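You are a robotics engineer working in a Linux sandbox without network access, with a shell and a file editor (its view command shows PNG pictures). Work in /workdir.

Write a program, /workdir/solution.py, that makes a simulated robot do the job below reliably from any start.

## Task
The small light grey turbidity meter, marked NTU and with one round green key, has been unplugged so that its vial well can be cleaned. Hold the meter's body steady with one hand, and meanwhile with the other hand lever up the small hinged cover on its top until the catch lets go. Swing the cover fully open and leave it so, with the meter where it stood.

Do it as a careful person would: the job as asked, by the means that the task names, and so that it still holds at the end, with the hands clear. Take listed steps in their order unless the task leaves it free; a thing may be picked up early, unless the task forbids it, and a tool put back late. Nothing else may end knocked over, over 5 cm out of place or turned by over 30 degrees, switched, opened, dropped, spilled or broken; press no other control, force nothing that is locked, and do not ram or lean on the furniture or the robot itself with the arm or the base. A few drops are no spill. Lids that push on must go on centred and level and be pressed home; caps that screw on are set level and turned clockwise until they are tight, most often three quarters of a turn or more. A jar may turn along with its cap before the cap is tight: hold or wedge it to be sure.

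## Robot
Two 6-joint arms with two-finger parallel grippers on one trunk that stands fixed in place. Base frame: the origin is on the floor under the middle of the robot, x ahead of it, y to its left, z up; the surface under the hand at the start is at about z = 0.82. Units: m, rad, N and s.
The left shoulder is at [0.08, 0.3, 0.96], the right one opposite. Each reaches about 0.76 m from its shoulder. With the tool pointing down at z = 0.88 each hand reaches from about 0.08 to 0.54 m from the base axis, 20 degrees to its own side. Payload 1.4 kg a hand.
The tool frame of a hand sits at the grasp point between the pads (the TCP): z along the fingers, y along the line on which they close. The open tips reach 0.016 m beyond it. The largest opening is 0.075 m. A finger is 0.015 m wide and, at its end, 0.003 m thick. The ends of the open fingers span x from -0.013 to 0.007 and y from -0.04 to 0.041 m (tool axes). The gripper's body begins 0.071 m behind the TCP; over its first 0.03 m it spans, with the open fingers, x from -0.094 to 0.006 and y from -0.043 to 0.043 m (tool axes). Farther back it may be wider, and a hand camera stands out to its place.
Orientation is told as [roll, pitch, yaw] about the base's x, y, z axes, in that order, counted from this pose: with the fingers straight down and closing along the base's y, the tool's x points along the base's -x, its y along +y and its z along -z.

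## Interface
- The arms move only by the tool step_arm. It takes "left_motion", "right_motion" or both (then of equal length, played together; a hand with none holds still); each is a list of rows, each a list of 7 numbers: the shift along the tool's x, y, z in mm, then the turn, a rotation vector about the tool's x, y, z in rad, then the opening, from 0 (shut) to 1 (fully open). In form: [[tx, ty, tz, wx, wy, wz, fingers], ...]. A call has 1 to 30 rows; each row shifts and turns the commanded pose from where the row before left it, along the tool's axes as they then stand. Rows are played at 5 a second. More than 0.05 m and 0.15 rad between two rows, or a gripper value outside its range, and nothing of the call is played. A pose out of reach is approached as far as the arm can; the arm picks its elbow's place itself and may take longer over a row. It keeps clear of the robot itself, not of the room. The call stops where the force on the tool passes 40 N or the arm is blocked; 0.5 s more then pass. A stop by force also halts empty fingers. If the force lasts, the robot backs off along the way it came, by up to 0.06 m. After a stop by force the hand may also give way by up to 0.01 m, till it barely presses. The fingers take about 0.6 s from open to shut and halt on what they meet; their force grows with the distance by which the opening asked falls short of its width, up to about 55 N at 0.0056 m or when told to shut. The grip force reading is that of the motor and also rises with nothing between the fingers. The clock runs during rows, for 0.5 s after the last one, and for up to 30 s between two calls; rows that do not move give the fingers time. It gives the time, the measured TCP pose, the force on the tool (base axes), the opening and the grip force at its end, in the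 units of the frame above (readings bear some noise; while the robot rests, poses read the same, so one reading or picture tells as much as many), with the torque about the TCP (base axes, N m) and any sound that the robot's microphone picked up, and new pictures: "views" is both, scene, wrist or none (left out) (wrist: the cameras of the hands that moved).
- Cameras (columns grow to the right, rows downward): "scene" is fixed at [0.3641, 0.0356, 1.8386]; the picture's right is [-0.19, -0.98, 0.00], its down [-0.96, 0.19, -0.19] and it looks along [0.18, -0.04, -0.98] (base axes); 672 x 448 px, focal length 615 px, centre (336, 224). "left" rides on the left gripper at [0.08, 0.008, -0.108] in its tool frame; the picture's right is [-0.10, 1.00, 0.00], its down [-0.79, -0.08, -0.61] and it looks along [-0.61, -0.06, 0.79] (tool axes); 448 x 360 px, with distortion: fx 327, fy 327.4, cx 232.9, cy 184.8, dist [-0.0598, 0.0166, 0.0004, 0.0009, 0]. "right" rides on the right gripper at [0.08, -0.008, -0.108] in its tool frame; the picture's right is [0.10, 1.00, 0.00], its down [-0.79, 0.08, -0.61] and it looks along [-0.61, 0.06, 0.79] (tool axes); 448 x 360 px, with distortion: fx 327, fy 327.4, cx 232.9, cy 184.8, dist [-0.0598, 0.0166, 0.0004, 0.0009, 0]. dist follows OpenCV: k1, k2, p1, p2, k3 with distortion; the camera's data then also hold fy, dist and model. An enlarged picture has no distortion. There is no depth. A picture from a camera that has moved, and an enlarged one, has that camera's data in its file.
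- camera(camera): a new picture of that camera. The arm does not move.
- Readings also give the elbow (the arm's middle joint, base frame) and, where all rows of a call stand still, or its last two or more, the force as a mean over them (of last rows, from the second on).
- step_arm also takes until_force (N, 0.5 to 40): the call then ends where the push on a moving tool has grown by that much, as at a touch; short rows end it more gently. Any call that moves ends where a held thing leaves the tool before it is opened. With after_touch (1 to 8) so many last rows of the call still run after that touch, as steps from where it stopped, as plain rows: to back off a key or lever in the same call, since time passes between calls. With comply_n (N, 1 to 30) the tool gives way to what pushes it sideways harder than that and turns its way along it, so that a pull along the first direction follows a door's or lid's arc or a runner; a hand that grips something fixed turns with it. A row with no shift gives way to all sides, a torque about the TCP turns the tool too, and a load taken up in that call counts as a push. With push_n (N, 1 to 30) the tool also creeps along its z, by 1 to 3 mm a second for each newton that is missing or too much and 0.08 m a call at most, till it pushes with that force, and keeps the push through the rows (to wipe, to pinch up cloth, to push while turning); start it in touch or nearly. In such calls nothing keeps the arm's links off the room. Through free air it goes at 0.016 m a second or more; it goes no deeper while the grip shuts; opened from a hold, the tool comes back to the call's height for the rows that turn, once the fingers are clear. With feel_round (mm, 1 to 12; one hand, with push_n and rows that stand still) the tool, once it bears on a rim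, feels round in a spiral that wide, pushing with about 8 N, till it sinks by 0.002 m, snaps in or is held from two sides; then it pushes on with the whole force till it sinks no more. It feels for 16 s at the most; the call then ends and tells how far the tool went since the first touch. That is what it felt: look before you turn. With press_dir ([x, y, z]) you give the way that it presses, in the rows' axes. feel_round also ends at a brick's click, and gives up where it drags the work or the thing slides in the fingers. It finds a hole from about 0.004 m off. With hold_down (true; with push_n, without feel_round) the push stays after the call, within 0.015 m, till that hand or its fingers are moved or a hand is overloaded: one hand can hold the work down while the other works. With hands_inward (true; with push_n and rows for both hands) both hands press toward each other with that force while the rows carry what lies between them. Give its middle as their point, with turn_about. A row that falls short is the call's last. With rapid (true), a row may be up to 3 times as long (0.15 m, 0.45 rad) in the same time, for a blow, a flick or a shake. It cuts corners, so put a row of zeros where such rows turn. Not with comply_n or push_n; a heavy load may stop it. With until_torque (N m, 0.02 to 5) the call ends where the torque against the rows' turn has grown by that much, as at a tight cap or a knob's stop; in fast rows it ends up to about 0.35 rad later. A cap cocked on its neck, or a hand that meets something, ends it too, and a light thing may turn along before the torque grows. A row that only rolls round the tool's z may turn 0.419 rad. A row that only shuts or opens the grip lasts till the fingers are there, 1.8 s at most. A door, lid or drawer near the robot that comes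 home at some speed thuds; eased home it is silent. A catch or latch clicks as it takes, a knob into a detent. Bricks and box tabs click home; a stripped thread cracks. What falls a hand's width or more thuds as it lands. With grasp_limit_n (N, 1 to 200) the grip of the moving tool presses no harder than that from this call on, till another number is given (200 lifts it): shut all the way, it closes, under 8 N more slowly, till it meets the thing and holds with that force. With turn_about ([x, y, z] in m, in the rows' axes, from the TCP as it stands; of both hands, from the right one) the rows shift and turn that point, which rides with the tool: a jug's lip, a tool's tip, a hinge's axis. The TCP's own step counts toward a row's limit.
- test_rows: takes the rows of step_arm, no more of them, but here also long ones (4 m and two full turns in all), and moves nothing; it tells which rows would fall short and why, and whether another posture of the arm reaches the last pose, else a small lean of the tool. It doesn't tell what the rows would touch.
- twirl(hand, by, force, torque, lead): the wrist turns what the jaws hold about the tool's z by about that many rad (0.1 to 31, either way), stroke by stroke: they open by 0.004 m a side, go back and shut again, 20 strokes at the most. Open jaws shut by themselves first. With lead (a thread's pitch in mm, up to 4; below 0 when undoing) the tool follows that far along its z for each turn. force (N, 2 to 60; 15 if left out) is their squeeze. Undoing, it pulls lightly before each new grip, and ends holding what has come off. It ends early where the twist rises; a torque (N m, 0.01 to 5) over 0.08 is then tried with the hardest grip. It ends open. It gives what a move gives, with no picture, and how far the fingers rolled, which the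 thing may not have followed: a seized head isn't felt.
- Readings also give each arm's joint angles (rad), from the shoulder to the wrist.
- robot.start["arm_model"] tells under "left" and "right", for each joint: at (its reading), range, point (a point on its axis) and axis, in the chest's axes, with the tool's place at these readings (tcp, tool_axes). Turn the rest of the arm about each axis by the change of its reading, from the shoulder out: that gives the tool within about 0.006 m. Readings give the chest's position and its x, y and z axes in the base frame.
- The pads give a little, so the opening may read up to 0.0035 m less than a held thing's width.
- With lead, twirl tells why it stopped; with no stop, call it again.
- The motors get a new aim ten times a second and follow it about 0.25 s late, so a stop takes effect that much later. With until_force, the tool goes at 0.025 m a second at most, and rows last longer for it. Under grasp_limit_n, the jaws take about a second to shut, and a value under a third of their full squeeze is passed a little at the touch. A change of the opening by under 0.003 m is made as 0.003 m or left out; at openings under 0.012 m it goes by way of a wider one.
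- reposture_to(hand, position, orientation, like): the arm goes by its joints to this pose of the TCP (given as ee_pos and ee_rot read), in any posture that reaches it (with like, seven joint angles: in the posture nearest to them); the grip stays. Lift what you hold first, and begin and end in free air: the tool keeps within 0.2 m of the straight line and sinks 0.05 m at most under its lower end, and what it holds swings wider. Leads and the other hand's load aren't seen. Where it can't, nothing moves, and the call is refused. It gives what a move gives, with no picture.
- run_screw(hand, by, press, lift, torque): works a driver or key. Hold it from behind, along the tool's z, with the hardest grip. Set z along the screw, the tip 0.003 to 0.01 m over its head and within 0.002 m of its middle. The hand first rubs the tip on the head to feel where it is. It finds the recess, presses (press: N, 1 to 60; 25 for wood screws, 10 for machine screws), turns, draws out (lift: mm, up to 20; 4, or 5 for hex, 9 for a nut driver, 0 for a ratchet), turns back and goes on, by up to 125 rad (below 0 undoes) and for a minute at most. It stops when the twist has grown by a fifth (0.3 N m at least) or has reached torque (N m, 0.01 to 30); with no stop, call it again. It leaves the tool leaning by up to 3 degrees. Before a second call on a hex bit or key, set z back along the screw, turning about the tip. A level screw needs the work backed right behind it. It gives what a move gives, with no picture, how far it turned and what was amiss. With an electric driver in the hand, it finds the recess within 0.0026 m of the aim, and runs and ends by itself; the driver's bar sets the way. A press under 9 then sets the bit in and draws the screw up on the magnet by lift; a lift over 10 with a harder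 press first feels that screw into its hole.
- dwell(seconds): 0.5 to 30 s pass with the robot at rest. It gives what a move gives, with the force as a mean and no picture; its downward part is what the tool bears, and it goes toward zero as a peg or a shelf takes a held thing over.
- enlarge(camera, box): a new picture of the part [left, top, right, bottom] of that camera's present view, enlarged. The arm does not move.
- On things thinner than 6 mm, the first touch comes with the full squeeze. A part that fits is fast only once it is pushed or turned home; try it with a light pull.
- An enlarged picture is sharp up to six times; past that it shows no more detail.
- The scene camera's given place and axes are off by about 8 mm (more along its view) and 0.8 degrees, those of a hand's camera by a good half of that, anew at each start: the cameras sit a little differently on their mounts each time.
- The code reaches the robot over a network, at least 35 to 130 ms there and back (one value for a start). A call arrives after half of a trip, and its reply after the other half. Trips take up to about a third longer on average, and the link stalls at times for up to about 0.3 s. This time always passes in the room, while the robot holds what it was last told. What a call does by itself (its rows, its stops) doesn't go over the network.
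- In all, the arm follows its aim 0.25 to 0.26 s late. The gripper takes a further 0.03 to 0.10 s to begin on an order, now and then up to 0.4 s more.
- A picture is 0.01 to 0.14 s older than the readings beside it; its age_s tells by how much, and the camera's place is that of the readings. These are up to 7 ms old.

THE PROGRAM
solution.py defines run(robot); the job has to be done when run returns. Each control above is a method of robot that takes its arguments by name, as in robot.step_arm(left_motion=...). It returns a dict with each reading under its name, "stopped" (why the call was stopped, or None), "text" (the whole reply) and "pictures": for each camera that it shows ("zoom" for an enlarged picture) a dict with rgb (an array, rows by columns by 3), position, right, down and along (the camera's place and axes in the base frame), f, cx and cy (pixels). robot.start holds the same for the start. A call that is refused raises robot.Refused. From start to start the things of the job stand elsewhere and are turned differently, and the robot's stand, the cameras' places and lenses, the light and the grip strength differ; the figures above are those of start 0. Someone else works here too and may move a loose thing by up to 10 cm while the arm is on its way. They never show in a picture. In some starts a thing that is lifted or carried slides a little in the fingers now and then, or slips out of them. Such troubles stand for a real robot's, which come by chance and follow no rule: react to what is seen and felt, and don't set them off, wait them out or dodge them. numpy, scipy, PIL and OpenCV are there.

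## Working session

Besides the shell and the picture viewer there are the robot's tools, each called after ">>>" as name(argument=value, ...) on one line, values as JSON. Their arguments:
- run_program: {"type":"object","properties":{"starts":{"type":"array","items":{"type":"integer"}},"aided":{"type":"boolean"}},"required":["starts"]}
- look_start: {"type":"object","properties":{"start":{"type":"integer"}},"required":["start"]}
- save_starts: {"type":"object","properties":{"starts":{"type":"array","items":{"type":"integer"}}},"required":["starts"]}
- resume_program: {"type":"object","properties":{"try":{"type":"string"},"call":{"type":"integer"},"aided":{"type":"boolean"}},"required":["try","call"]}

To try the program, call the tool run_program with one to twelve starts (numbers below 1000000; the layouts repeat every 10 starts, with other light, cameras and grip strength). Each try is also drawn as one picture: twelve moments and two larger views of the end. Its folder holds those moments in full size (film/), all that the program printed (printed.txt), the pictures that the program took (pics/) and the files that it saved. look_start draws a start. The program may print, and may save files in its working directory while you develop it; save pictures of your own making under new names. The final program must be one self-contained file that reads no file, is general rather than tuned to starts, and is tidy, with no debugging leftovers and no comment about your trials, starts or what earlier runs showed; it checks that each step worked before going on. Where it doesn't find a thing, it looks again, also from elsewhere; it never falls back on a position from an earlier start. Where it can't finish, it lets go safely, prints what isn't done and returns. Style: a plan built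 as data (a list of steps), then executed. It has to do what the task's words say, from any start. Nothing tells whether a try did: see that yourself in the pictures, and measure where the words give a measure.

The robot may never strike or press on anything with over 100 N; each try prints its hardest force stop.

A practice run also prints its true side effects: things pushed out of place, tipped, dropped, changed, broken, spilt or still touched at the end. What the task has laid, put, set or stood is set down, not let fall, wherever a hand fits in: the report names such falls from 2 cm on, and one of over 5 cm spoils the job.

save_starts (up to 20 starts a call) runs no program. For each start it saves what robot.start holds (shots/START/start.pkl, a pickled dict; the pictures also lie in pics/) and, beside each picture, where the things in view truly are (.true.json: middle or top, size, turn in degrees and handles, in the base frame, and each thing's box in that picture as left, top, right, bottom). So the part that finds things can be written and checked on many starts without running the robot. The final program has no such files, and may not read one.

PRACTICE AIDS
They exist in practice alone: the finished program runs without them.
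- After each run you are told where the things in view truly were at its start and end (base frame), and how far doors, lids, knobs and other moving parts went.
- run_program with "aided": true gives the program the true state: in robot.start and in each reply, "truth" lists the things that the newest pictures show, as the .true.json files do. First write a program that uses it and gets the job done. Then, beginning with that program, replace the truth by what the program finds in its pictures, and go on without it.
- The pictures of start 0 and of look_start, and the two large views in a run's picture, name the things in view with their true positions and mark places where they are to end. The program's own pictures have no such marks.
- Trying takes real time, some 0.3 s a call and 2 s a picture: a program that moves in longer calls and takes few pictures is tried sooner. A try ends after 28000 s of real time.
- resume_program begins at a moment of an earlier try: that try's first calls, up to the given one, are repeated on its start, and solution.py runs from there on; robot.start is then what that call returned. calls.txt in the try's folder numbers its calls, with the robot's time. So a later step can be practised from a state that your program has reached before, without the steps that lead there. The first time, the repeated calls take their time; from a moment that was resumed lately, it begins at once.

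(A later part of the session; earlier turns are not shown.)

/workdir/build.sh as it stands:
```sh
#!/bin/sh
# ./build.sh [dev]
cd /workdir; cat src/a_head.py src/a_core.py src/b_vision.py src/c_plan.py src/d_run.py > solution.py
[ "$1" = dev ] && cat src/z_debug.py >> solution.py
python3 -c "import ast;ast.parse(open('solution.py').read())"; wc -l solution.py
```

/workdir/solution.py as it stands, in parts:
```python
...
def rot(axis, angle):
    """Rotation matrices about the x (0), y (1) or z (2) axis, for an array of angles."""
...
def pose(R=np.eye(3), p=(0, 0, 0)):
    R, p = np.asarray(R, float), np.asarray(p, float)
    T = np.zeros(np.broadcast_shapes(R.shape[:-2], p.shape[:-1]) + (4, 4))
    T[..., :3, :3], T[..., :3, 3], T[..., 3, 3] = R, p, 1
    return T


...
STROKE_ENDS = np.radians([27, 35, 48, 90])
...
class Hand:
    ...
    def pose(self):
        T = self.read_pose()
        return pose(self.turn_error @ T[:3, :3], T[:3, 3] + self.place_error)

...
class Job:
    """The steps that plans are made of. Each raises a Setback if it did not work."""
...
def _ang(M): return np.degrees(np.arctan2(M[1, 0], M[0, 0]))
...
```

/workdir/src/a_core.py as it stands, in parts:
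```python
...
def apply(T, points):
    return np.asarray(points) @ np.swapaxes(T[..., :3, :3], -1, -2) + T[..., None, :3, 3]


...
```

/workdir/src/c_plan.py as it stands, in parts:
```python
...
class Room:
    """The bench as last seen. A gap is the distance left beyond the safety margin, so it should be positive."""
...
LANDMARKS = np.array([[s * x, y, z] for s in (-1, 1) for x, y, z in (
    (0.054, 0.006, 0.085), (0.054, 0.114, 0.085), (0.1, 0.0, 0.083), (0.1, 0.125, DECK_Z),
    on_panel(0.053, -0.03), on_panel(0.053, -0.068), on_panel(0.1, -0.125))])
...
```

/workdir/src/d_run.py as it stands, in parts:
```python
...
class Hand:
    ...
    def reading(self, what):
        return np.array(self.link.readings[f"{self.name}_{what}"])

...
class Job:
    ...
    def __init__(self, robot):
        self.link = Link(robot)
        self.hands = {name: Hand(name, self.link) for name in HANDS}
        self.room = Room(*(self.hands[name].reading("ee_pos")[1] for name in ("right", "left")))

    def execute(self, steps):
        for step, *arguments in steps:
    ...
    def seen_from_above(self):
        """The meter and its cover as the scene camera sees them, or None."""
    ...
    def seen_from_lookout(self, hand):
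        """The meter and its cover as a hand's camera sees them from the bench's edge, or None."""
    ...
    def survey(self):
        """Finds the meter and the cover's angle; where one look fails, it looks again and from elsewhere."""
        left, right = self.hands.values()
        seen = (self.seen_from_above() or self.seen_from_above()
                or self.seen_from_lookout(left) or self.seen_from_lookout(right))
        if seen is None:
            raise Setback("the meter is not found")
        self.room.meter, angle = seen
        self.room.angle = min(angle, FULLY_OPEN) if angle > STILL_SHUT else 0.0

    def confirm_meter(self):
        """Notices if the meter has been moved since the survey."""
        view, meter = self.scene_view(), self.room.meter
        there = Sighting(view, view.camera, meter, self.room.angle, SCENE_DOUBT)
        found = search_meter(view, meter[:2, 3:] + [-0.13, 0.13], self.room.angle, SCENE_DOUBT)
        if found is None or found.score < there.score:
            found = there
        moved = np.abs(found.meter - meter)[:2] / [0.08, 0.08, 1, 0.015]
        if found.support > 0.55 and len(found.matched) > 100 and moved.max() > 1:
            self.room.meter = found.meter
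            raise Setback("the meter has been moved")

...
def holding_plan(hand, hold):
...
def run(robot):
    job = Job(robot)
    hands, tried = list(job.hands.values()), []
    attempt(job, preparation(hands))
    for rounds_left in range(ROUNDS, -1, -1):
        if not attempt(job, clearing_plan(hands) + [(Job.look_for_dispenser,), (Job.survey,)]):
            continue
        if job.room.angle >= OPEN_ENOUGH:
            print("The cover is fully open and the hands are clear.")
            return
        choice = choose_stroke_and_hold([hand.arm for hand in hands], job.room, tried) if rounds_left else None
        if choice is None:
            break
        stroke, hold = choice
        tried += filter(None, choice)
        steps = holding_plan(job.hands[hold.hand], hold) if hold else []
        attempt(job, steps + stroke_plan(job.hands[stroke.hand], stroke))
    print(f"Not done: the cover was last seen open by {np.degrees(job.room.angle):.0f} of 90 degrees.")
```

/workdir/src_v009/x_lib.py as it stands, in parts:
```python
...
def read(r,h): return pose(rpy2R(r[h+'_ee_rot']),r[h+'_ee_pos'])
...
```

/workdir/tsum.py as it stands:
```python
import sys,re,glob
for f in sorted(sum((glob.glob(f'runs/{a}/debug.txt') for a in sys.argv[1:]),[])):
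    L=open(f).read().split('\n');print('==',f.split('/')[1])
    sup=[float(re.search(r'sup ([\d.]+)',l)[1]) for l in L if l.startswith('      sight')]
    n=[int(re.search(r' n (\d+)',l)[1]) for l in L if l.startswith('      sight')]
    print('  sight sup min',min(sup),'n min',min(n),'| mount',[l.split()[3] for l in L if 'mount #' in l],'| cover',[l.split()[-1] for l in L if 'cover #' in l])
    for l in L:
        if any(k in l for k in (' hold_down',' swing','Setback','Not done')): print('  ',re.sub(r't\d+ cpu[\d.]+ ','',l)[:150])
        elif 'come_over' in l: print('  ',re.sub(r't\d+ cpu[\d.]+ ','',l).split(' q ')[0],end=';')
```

```bash
cd /workdir && python tsum.py '015_*'
```

```text
== 015_start113
  sight sup min 0.74 n min 305 | mount ['0.78', '0.71'] | cover ['0.0', '90.0']
    18 come_over right hold end 0 cost 0.32;    33 hold_down right tip [-0.079 -0.057  0.066] d [0.003] F [ 1.6 -4.1 11. ]
    35 come_over left grip end 90 cost 0.50;    53 swing left w 0.0086 F [ 3.5 -7.2  3.8] holdF [ 1.1 -3.8 11.9] angle 90
== 015_start31
  sight sup min 0.74 n min 240 | mount ['0.76', '0.75'] | cover ['0.2', '33.7', '90.4']
    16 come_over right hold end 0 cost 0.31;    30 hold_down right tip [ 0.08  -0.059  0.064] d [0.002] F [-3.1  0.5 11.6]
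    32 come_over left grip end 35 cost 5.97;    45 swing left w 0.0088 F [-8.8  4.5  0.3] holdF [-3.3 -0.5 11.3] angle 35
    64 come_over left hold end 34 cost 0.29;    78 hold_down left tip [-0.068 -0.041  0.068] d [-0.] F [-1.1 -1.4 11.8]
    79 come_over right push end 90 cost 0.57;    92 swing right w 0.0005 F [-11.9  -4.1   1.8] holdF [-1.8 -1.4 11.8] angle 90
== 015_start32
  sight sup min 0.71 n min 195 | mount ['0.74', '0.74'] | cover ['0.2', '34.5', '90.4']
    14 come_over left hold end 0 cost 0.16;    28 hold_down left tip [-0.068 -0.043  0.071] d [0.002] F [-1.2  0.5 11.5]
    30 come_over right grip end 35 cost 4.81;    48 swing right w 0.0087 F [-8.8 -2.5 -1. ] holdF [-3.3  0.6 11.2] angle 35
    67 come_over right hold end 34 cost 0.29;    81 hold_down right tip [ 0.067 -0.041  0.069] d [0.001] F [-4.   0.4 10.7]
    82 come_over left push end 90 cost 0.41;    93 swing left w 0.0 F [-8.   3.7 -0.9] holdF [-3.8  1.1  9.6] angle 90
== 015_start36
  sight sup min 0.68 n min 200 | mount ['0.75', '0.78'] | cover ['0.1', '33.6', '90.2']
    16 come_over right hold end 0 cost 0.44;    30 hold_down right tip [ 0.078 -0.062  0.06 ] d [-0.001] F [-5.3 -0.9 10.6]
    32 come_over left grip end 35 cost 4.88;    53 swing left w 0.0086 F [-1.4 -0.6  0.8] holdF [-5.2  0.1 10.3] angle 35
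    71 come_over right hold end 34 cost 0.34;    85 hold_down right tip [ 0.069 -0.042  0.069] d [0.001] F [-0.8  0.5 12.5]
    87 come_over left push end 90 cost 0.40;    99 swing left w 0.0 F [-10.8   3.1  -0.4] holdF [-1.8  0.6 11.1] angle 90
== 015_start38
  sight sup min 0.67 n min 264 | mount ['0.76', '0.81'] | cover ['-0.4', '90.4']
    16 come_over left hold end 0 cost 0.29;    30 hold_down left tip [ 0.061 -0.042  0.067] d [-0.001] F [ 2.2  2.4 10.3]
    32 come_over right grip end 90 cost 2.59;    53 swing right w 0.0085 F [10.   9.9 -1.2] holdF [ 3.6  3.1 10.3] angle 90
== 015_start39
  sight sup min 0.65 n min 211 | mount ['0.76', '0.70'] | cover ['0.1', '35.7', '90.3']
    16 come_over right hold end 0 cost 1.14;    31 hold_down right tip [ 0.077 -0.095  0.051] d [0.001] F [-3.5  2.8 11.2]
    33 come_over left grip end 35 cost 6.70;    51 swing left w 0.0092 F [-5.7  4.2  0.6] holdF [-2.3  2.1 10.6] angle 35
    70 come_over left hold end 36 cost 0.66;    83 hold_down left tip [-0.064 -0.044  0.067] d [-0.] F [-3.1  2.8 10.8]
    84 come_over right push end 90 cost 1.08;    98 swing right w 0.0 F [-11.5  -2.7   0. ] holdF [-1.7  2.6 10.6] angle 90
```

View /workdir/runs/015_start36/film.png

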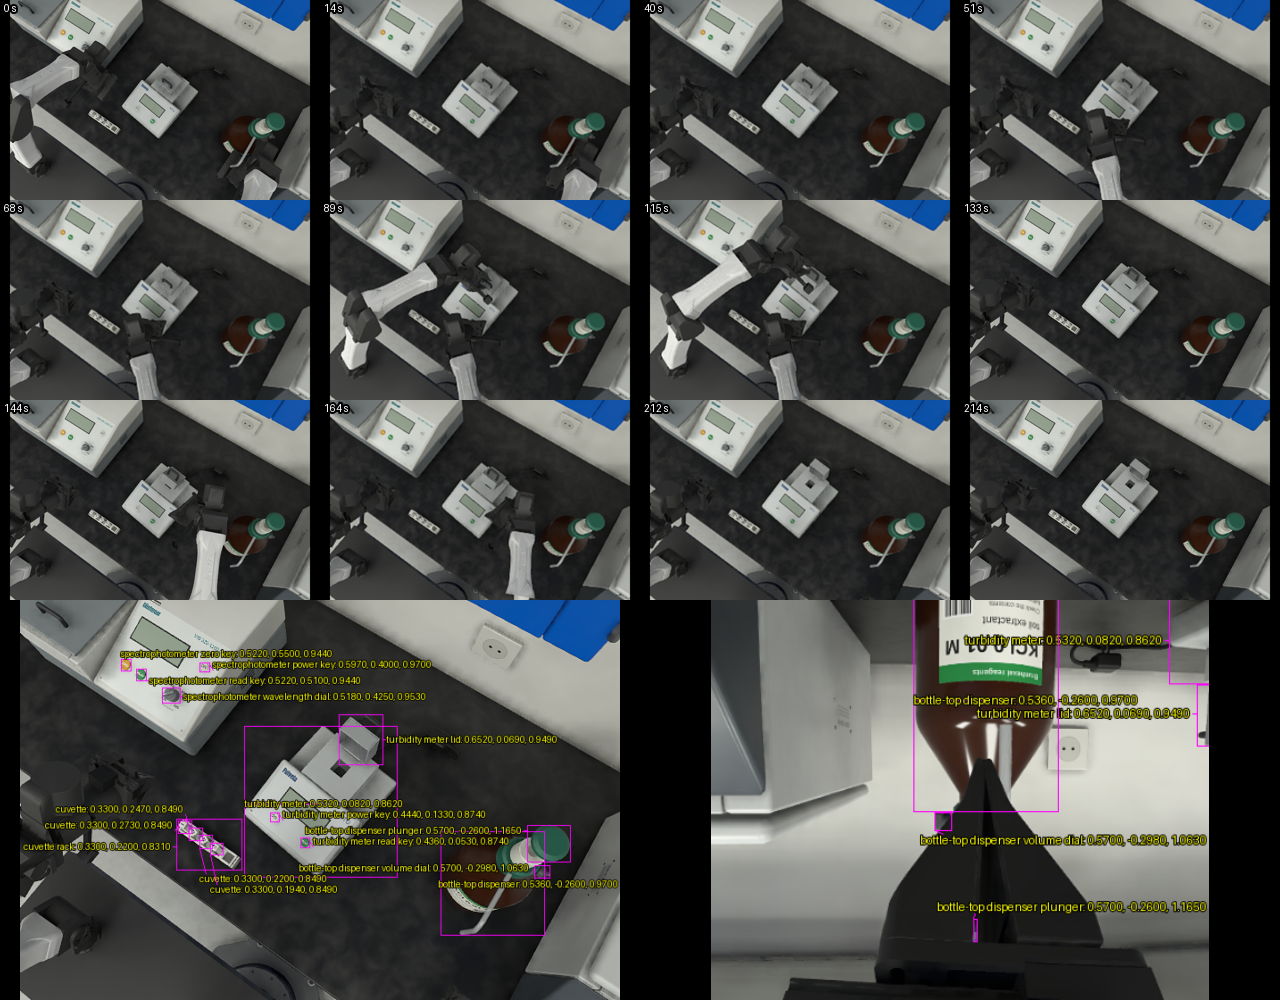

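```bash
cd /workdir && cat > src/f_lookout.py <<'E'

# fault: scene never finds the meter in the survey
Job.seen_from_above = lambda self: None
E
./build.sh dev && cat src/f_lookout.py >> solution.py
```

```text
1441 solution.py
```

>>> run_program(starts=[40,44,46])

```text
start 40: the program ran to its end; ended at 221 s after 72 calls; force stops 0; side effects: none; picture: runs/016_start40/film.png
truly, at the start (base frame, m): turbidity meter middle [0.599, -0.018, 0.862], turned -10.0 degrees; turbidity meter lid middle [0.609, 0.038, 0.933], turned to -0.0 degrees (shut 0.0, open 90.0); cuvette middle [0.33, 0.273, 0.849], turned -84.0 degrees; cuvette middle [0.33, 0.247, 0.849], turned -113.0 degrees; cuvette middle [0.33, 0.22, 0.849], turned -113.0 degrees; cuvette rack middle [0.33, 0.22, 0.831], turned -90.0 degrees; cuvette middle [0.33, 0.194, 0.849], turned -89.0 degrees; bottle-top dispenser middle [0.536, -0.26, 0.97], turned -90.0 degrees; spectrophotometer wavelength dial middle [0.518, 0.425, 0.953], turned to 0.0 degrees (shut 0.0, open 270.0); turbidity meter power key middle [0.543, -0.102, 0.874], slid to -0.0 (shut 0.0, open 0.002); turbidity meter read key middle [0.622, -0.116, 0.874], slid to -0.0 (shut 0.0, open 0.002); bottle-top dispenser plunger middle [0.57, -0.26, 1.165], slid to -0.0 (shut 0.0, open 0.035); bench centrifuge middle [0.606, -0.6, 0.93], turned -90.0 degrees; spectrophotometer middle [0.635, 0.58, 0.905], turned -90.0 degrees; turbidity meter cord middle [0.721, 0.037, 0.847]
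truly, at the end (base frame, m): turbidity meter middle [0.599, -0.018, 0.862], turned -10.0 degrees; turbidity meter lid middle [0.609, 0.038, 0.933], turned to -0.0 degrees (shut 0.0, open 90.0); cuvette middle [0.33, 0.273, 0.849], turned -84.0 degrees; cuvette middle [0.33, 0.247, 0.849], turned -113.0 degrees; cuvette middle [0.33, 0.22, 0.849], turned -113.0 degrees; cuvette middle [0.33, 0.194, 0.849], turned -89.0 degrees; cuvette rack middle [0.33, 0.22, 0.831], turned -90.0 degrees; spectrophotometer wavelength dial middle [0.518, 0.425, 0.953], turned to 0.0 degrees (shut 0.0, open 270.0); bottle-top dispenser middle [0.536, -0.26, 0.97], turned -90.0 degrees; bottle-top dispenser plunger middle [0.57, -0.26, 1.165], slid to -0.0 (shut 0.0, open 0.035); turbidity meter power key middle [0.543, -0.102, 0.874], slid to -0.0 (shut 0.0, open 0.002); turbidity meter read key middle [0.622, -0.116, 0.874], slid to -0.0 (shut 0.0, open 0.002); bench centrifuge middle [0.606, -0.6, 0.93], turned -90.0 degrees; spectrophotometer middle [0.635, 0.58, 0.905], turned -90.0 degrees; bench centrifuge lid middle [0.649, -0.6, 1.054], turned to -0.0 degrees (shut 0.0, open 88.0)
truly, parts that move: turbidity meter lid turns from 0 (shut) to 90 (open) degrees: -0 at the start, -0 to -0 on the way, -0 at the end; spectrophotometer wavelength dial turns from 0 (shut) to 270 (open) degrees: 0 at the start, 0 to 0 on the way, 0 at the end; turbidity meter power key slides from 0 (shut) to 2 (open) mm: -0 at the start, -0 to -0 on the way, -0 at the end; turbidity meter read key slides from 0 (shut) to 2 (open) mm: -0 at the start, -0 to -0 on the way, -0 at the end; bottle-top dispenser plunger slides from 0 (shut) to 35 (open) mm: -0 at the start, -0 to -0 on the way, -0 at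 the end; spectrophotometer power key slides from 0 (shut) to 2 (open) mm: -0 at the start, -0 to -0 on the way, -0 at the end; spectrophotometer read key slides from 0 (shut) to 2 (open) mm: -0 at the start, -0 to -0 on the way, -0 at the end; bottle-top dispenser volume dial turns from 0 (shut) to 180 (open) degrees: 90 at the start, 90 to 90 on the way, 90 at the end
Setback: the meter has been moved.
Setback: the meter has been moved.
Setback: the meter has been moved.
Setback: the meter has been moved.
Setback: the meter has been moved.
Setback: the meter has been moved.
Setback: the meter has been moved.
Setback: the meter has been moved.
Not done: the cover was last seen open by 0 of 90 degrees.

start 44: the program ran to its end; ended at 137 s after 70 calls; force stops 0; side effects: none; picture: runs/016_start44/film.png
truly, at the start (base frame, m): turbidity meter middle [0.535, 0.152, 0.862], turned 147.0 degrees; turbidity meter lid middle [0.504, 0.104, 0.933], turned to -0.0 degrees (shut 0.0, open 90.0); cuvette middle [0.33, 0.294, 0.849], turned -89.0 degrees; cuvette middle [0.33, 0.32, 0.849], turned -113.0 degrees; cuvette rack middle [0.33, 0.32, 0.831], turned -90.0 degrees; cuvette middle [0.33, 0.347, 0.849], turned -113.0 degrees; extraction flask middle [0.31, -0.26, 0.873], turned -90.0 degrees; turbidity meter read key middle [0.552, 0.252, 0.874], slid to -0.0 (shut 0.0, open 0.002); bottle-top dispenser middle [0.536, -0.16, 0.97], turned -90.0 degrees; turbidity meter power key middle [0.619, 0.208, 0.874], slid to -0.0 (shut 0.0, open 0.002); spectrophotometer wavelength dial middle [0.518, 0.525, 0.953], turned to 0.0 degrees (shut 0.0, open 270.0); spectrophotometer power key middle [0.597, 0.5, 0.97], slid to -0.0 (shut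 0.0, open 0.002); turbidity meter cord middle [0.562, 0.039, 0.835]; turbidity meter plug middle [0.645, -0.007, 0.842], turned -15.0 degrees; spectrophotometer read key middle [0.522, 0.61, 0.944], slid to -0.0 (shut 0.0, open 0.002); bottle-top dispenser plunger middle [0.57, -0.16, 1.165], slid to -0.0 (shut 0.0, open 0.035)
truly, at the end (base frame, m): turbidity meter middle [0.535, 0.152, 0.862], turned 147.0 degrees; turbidity meter lid middle [0.469, 0.05, 0.949], turned to 90.0 degrees (shut 0.0, open 90.0); cuvette middle [0.33, 0.294, 0.849], turned -89.0 degrees; cuvette middle [0.33, 0.32, 0.849], turned -113.0 degrees; cuvette middle [0.33, 0.347, 0.849], turned -113.0 degrees; extraction flask middle [0.31, -0.26, 0.873], turned -90.0 degrees; cuvette middle [0.33, 0.373, 0.849], turned -84.0 degrees; cuvette rack middle [0.33, 0.32, 0.831], turned -90.0 degrees; turbidity meter read key middle [0.552, 0.251, 0.874], slid to -0.0 (shut 0.0, open 0.002); bottle-top dispenser middle [0.536, -0.16, 0.97], turned -90.0 degrees; bottle-top dispenser plunger middle [0.57, -0.16, 1.165], slid to -0.0 (shut 0.0, open 0.035); spectrophotometer wavelength dial middle [0.518, 0.525, 0.953], turned to 0.0 degrees (shut 0.0, open 270.0); turbidity meter power key middle [0.619, 0.207, 0.874], slid to -0.0 (shut 0.0, open 0.002); spectrophotometer power key middle [0.597, 0.5, 0.97], slid to -0.0 (shut 0.0, open 0.002); spectrophotometer read key middle [0.522, 0.61, 0.944], slid to -0.0 (shut 0.0, open 0.002); turbidity meter cord middle [0.562, 0.039, 0.835]
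truly, parts that move: turbidity meter lid turns from 0 (shut) to 90 (open) degrees: -0 at the start, -0 to 90 on the way, 90 at the end; turbidity meter read key slides from 0 (shut) to 2 (open) mm: -0 at the start, -0 to -0 on the way, -0 at the end; turbidity meter power key slides from 0 (shut) to 2 (open) mm: -0 at the start, -0 to -0 on the way, -0 at the end; spectrophotometer wavelength dial turns from 0 (shut) to 270 (open) degrees: 0 at the start, 0 to 0 on the way, 0 at the end; spectrophotometer power key slides from 0 (shut) to 2 (open) mm: -0 at the start, -0 to -0 on the way, -0 at the end; spectrophotometer read key slides from 0 (shut) to 2 (open) mm: -0 at the start, -0 to -0 on the way, -0 at the end; bottle-top dispenser plunger slides from 0 (shut) to 35 (open) mm: -0 at the start, -0 to -0 on the way, -0 at the end; bench centrifuge lid turns from 0 (shut) to 88 (open) degrees: -0 at the start, -0 to -0 on the way, -0 at the end
The cover is fully open and the hands are clear.

start 46: the program ran to its end; ended at 246 s after 74 calls; force stops 0; side effects: none; picture: runs/016_start46/film.png
truly, at the start (base frame, m): turbidity meter middle [0.532, 0.083, 0.862], turned -96.0 degrees; turbidity meter lid middle [0.589, 0.076, 0.933], turned to -0.0 degrees (shut 0.0, open 90.0); cuvette middle [0.33, 0.273, 0.849], turned -84.0 degrees; cuvette middle [0.33, 0.247, 0.849], turned -113.0 degrees; extraction flask middle [0.31, -0.36, 0.873], turned -90.0 degrees; cuvette middle [0.33, 0.22, 0.849], turned -113.0 degrees; cuvette rack middle [0.33, 0.22, 0.831], turned -90.0 degrees; cuvette middle [0.33, 0.194, 0.849], turned -89.0 degrees; turbidity meter power key middle [0.444, 0.133, 0.874], slid to -0.0 (shut 0.0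, open 0.002); bottle-top dispenser middle [0.536, -0.26, 0.97], turned -90.0 degrees; spectrophotometer wavelength dial middle [0.518, 0.425, 0.953], turned to 0.0 degrees (shut 0.0, open 270.0); spectrophotometer power key middle [0.597, 0.4, 0.97], slid to -0.0 (shut 0.0, open 0.002); bottle-top dispenser volume dial middle [0.571, -0.298, 1.063], turned to 90.0 degrees (shut 0.0, open 180.0); turbidity meter read key middle [0.435, 0.053, 0.874], slid to -0.0 (shut 0.0, open 0.002); bottle-top dispenser plunger middle [0.571, -0.26, 1.165], slid to -0.0 (shut 0.0, open 0.035); bench centrifuge middle [0.606, -0.6, 0.93], turned -90.0 degrees
truly, at the end (base frame, m): turbidity meter middle [0.532, 0.083, 0.862], turned -96.0 degrees; turbidity meter lid middle [0.589, 0.076, 0.933], turned to -0.0 degrees (shut 0.0, open 90.0); extraction flask middle [0.31, -0.36, 0.873], turned -90.0 degrees; cuvette middle [0.33, 0.273, 0.849], turned -84.0 degrees; cuvette middle [0.33, 0.247, 0.849], turned -113.0 degrees; cuvette middle [0.33, 0.22, 0.849], turned -113.0 degrees; cuvette middle [0.33, 0.194, 0.849], turned -89.0 degrees; cuvette rack middle [0.33, 0.22, 0.831], turned -90.0 degrees; bottle-top dispenser volume dial middle [0.571, -0.298, 1.063], turned to 90.0 degrees (shut 0.0, open 180.0); spectrophotometer wavelength dial middle [0.518, 0.425, 0.953], turned to 0.0 degrees (shut 0.0, open 270.0); bottle-top dispenser middle [0.536, -0.26, 0.97], turned -90.0 degrees; turbidity meter power key middle [0.444, 0.133, 0.874], slid to -0.0 (shut 0.0, open 0.002); bottle-top dispenser plunger middle [0.571, -0.26, 1.165], slid to -0.0 (shut 0.0, open 0.035); spectrophotometer power key middle [0.597, 0.4, 0.97], slid to -0.0 (shut 0.0, open 0.002); turbidity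 meter read key middle [0.435, 0.053, 0.874], slid to -0.0 (shut 0.0, open 0.002); bench centrifuge middle [0.606, -0.6, 0.93], turned -90.0 degrees
truly, parts that move: turbidity meter lid turns from 0 (shut) to 90 (open) degrees: -0 at the start, -0 to -0 on the way, -0 at the end; turbidity meter power key slides from 0 (shut) to 2 (open) mm: -0 at the start, -0 to -0 on the way, -0 at the end; spectrophotometer wavelength dial turns from 0 (shut) to 270 (open) degrees: 0 at the start, 0 to 0 on the way, 0 at the end; spectrophotometer power key slides from 0 (shut) to 2 (open) mm: -0 at the start, -0 to -0 on the way, -0 at the end; bottle-top dispenser volume dial turns from 0 (shut) to 180 (open) degrees: 90 at the start, 90 to 90 on the way, 90 at the end; turbidity meter read key slides from 0 (shut) to 2 (open) mm: -0 at the start, -0 to -0 on the way, -0 at the end; bottle-top dispenser plunger slides from 0 (shut) to 35 (open) mm: -0 at the start, -0 to -0 on the way, -0 at the end; spectrophotometer read key slides from 0 (shut) to 2 (open) mm: -0 at the start, -0 to -0 on the way, -0 at the end
Setback: the meter has been moved.
Setback: the meter has been moved.
Setback: the meter has been moved.
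Setback: the meter has been moved.
Setback: the meter has been moved.
Setback: the meter has been moved.
Setback: the meter has been moved.
Setback: the meter has been moved.
Not done: the cover was last seen open by 0 of 90 degrees.
```

```bash
cd /workdir && ./build.sh dev; for s in 40 44 46; do echo == $s; grep -E "search|cover #|survey|confirm|sight #" runs/016_start$s/debug.txt | head -12 | cut -c1-170; done; ls runs/016_start40/pics | head -20
```

```text
1441 solution.py
== 40
      search #15 n 523 sup 0.64 at [ 0.601 -0.031] -11.8
      cover #15 n 523 sup 0.65 cover sup 0.52 angle -1.9
 15 t29 cpu2.1 survey  meter [ 0.601 -0.031] -11.8 angle 0.0 disp (array([ 0.571, -0.257]), 175)
      search #18 n 519 sup 0.81 at [ 0.6   -0.012] -10.6
 18 t45 cpu1.0 confirm_meter  meter [ 0.6   -0.012] -10.6 angle 0.0 disp (array([ 0.571, -0.257]), 175)
      search #23 n 514 sup 0.63 at [ 0.602 -0.031] -11.7
      cover #23 n 513 sup 0.64 cover sup 0.49 angle -2.5
 23 t56 cpu1.8 survey  meter [ 0.602 -0.031] -11.7 angle 0.0 disp (array([ 0.571, -0.257]), 175)
      search #25 n 565 sup 0.82 at [ 0.6   -0.013] -10.6
 25 t66 cpu1.0 confirm_meter  meter [ 0.6   -0.013] -10.6 angle 0.0 disp (array([ 0.571, -0.257]), 175)
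      search #30 n 511 sup 0.64 at [ 0.602 -0.03 ] -11.6
      cover #30 n 512 sup 0.65 cover sup 0.53 angle -2.2
== 44
      search #15 n 435 sup 0.59 at [0.535 0.148] 147.6
      cover #15 n 435 sup 0.63 cover sup 0.48 angle -2.3
 15 t30 cpu2.1 survey  meter [0.535 0.148] 147.6 angle 0.0 disp (array([ 0.552, -0.167]), 180)
      search #18 n 524 sup 0.86 at [0.523 0.15 ] 146.5
 18 t47 cpu0.9 confirm_meter  meter [0.535 0.148] 147.6 angle 0.0 disp (array([ 0.552, -0.167]), 180)
      sight #19 n 440 sup 0.76 x [48. 27.  3. -5.  2.  1.] angle 0.0
      search #24 n 511 sup 0.85 at [0.523 0.15 ] 146.5
 24 t55 cpu1.1 confirm_meter  meter [0.535 0.148] 147.6 angle 0.0 disp (array([ 0.552, -0.167]), 180)
      sight #25 n 366 sup 0.80 x [ 4.  3. -1.  0. -1.  1.] angle -0.1
      sight #33 n 347 sup 0.72 x [-9. 11. -8. -4.  2. -2.] angle 0.1
      sight #37 n 365 sup 0.70 x [-1. -1.  0. -0.  0.  0.] angle 0.0
      sight #41 n 361 sup 0.73 x [ 0.  2. -0.  1. -2. -2.] angle 0.1
== 46
      search #15 n 560 sup 0.72 at [0.538 0.085] -97.0
      cover #15 n 559 sup 0.72 cover sup 0.69 angle 0.0
 15 t30 cpu2.0 survey  meter [0.538 0.085] -97.0 angle 0.0 disp (array([ 0.569, -0.283]), 180)
      search #18 n 551 sup 0.79 at [0.528 0.062] -96.6
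 18 t48 cpu0.9 confirm_meter  meter [0.528 0.062] -96.6 angle 0.0 disp (array([ 0.569, -0.283]), 180)
      search #23 n 561 sup 0.70 at [0.538 0.085] -97.0
      cover #23 n 561 sup 0.71 cover sup 0.67 angle 0.1
 23 t60 cpu2.1 survey  meter [0.538 0.085] -97.0 angle 0.0 disp (array([ 0.57 , -0.285]), 180)
      search #25 n 559 sup 0.83 at [0.529 0.063] -96.6
 25 t71 cpu1.2 confirm_meter  meter [0.529 0.063] -96.6 angle 0.0 disp (array([ 0.57 , -0.285]), 180)
      search #30 n 563 sup 0.70 at [0.538 0.085] -97.1
      cover #30 n 562 sup 0.70 cover sup 0.65 angle 0.1
000_left.json
000_left.png
000_right.json
000_right.png
000_scene.json
000_scene.png
001_scene.json
001_scene.png
006_left.json
006_left.png
014_right.json
014_right.png
015_scene.json
015_scene.png
017_left.json
017_left.png
023_scene.json
023_scene.png
026_scene.json
026_scene.png
```

```bash
cd /workdir && python - <<'E'
s=open('src/d_run.py').read()
s=s.replace('''        seen = (self.seen_from_above() or self.seen_from_above()
                or self.seen_from_lookout(left) or self.seen_from_lookout(right))
''','''        seen = self.seen_from_above() or self.seen_from_above()
        self.leeway = 0.015 if seen else 0.04
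        seen = seen or self.seen_from_lookout(left) or self.seen_from_lookout(right)
''')
s=s.replace('''        moved = np.abs(found.meter - meter)[:2] / [0.08, 0.08, 1, 0.015]
        if found.support > 0.55 and len(found.matched) > 100 and moved.max() > 1:
''','''        moved = np.abs(apply(found.meter, LANDMARKS) - apply(meter, LANDMARKS)).max()
        if found.support > 0.55 and len(found.matched) > 100 and moved > self.leeway:
''')
s=s.replace('''        self.room = Room(*(self.hands[name].reading("ee_pos")[1] for name in ("right", "left")))
''','''        self.room = Room(*(self.hands[name].reading("ee_pos")[1] for name in ("right", "left")))
        self.leeway = 0.0  # by how much a later look from above may differ from the survey
''')
s=s.replace('''        steps = holding_plan(job.hands[hold.hand], hold) if hold else []
''','''        steps = holding_plan(job.hands[hold.hand], hold) if hold else [(Job.confirm_meter,)]
''') if False else s
open('src/d_run.py','w').write(s)
E
python - <<'E'
import re,glob
# how much do confirm_meter searches differ from the survey in normal runs?
import numpy as np
for f in sorted(glob.glob('/workdir/runs/01[145]_*/debug.txt')):
    last=None;out=[]
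    L=open(f).read().split('\n')
    for i,l in enumerate(L):
        m=re.search(r'search #\d+ n (\d+) sup ([\d.]+) at \[(.*)\] (.*)',l)
        if m:
            v=np.r_[np.array(m[3].split(),float),float(m[4])]
            if 'cover #' in L[i+1]: last=v
            else: out.append(f'{np.abs(v-last)[:2].max()*1000:.0f}mm/{abs(v-last)[2]:.1f}/n{m[1]}')
    print(f.split('/')[3],out)
E
```

```text
011_start0 ['1mm/0.1/n567', '1mm/0.1/n557']
011_start8 ['1mm/0.0/n693', '1mm/0.0/n683']
011_start9 ['0mm/0.1/n637', '0mm/0.0/n636', '4mm/0.1/n619', '4mm/0.1/n618']
014_start21 ['1mm/0.0/n640', '1mm/0.0/n643', '1mm/0.0/n642', '1mm/0.0/n637']
014_start22 ['1mm/0.1/n632', '1mm/0.1/n638', '2mm/0.1/n714', '1mm/0.1/n703']
014_start24 ['2mm/0.0/n658', '2mm/0.0/n645']
014_start25 ['1mm/0.0/n556', '2mm/0.1/n543', '4mm/0.0/n622', '4mm/0.0/n620']
014_start26 ['0mm/0.1/n571', '0mm/0.0/n595', '6mm/0.0/n585', '6mm/0.0/n605']
014_start27 ['1mm/0.1/n680', '1mm/0.1/n676']
015_start113 ['1mm/0.0/n532', '1mm/0.0/n527']
015_start31 ['1mm/0.0/n536', '1mm/0.0/n552', '2mm/0.1/n645', '2mm/0.0/n632']
015_start32 ['1mm/0.0/n604', '1mm/0.0/n602', '1mm/0.1/n604', '1mm/0.1/n607']
015_start36 ['0mm/0.0/n568', '0mm/0.0/n591', '1mm/0.0/n556', '2mm/0.0/n595']
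015_start38 ['1mm/0.0/n720', '1mm/0.0/n709']
015_start39 ['0mm/0.0/n644', '0mm/0.0/n644', '1mm/0.0/n628', '1mm/0.0/n626']
```

```bash
cd /workdir && cat > src/f_mixed.py <<'E'

# faults keyed by layout
_F = dict(mode=None, n=0)
_sfa = Job.seen_from_above
def _fake_above(self):
    global STROKE_ENDS
    r = _sfa(self); _F['n'] += 1
    if _F['mode'] is None:
        y = _ang(r[0]); _F['mode'] = min({23: 'moved', -87: 'short', 74: 'miss', -10: 'lookout', -170: 'late', -131: 'short', 147: 'late'}.items(), key=lambda k: abs((k[0] - y + 180) % 360 - 180))[1]
        print('Setback-test mode', _F['mode'])
    m = _F['mode']
    if m == 'lookout': return None
    if m in ('moved', 'late') and _F['n'] == 1:
        return pose(rot(2, 0.2) @ r[0][:3, :3], r[0][:3, 3] + [0.06, -0.07, 0]), r[1]
    return r
Job.seen_from_above = _fake_above
_go = grip_options
def grip_options(arm, room, end):
    if _F['mode'] == 'short' and not (room.angle == 0 and end < 0.5): return []
    return _go(arm, room, end)
_sp = stroke_plan
def stroke_plan(hand, stroke):
    if _F['mode'] == 'miss' and _F['n'] == 1:
        p = stroke.path.copy(); p[2, 2, 3] += 0.022; stroke = stroke._replace(path=p)
    return _sp(hand, stroke)
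_hp = holding_plan
def holding_plan(hand, hold):
    steps = _hp(hand, hold)
    if _F['mode'] == 'late' and _F['n'] == 1:
        steps = [s for s in steps if s[0] is not Job.confirm_meter]
    return steps
E
./build.sh dev && cat src/f_mixed.py >> solution.py
```

```text
1443 solution.py
```

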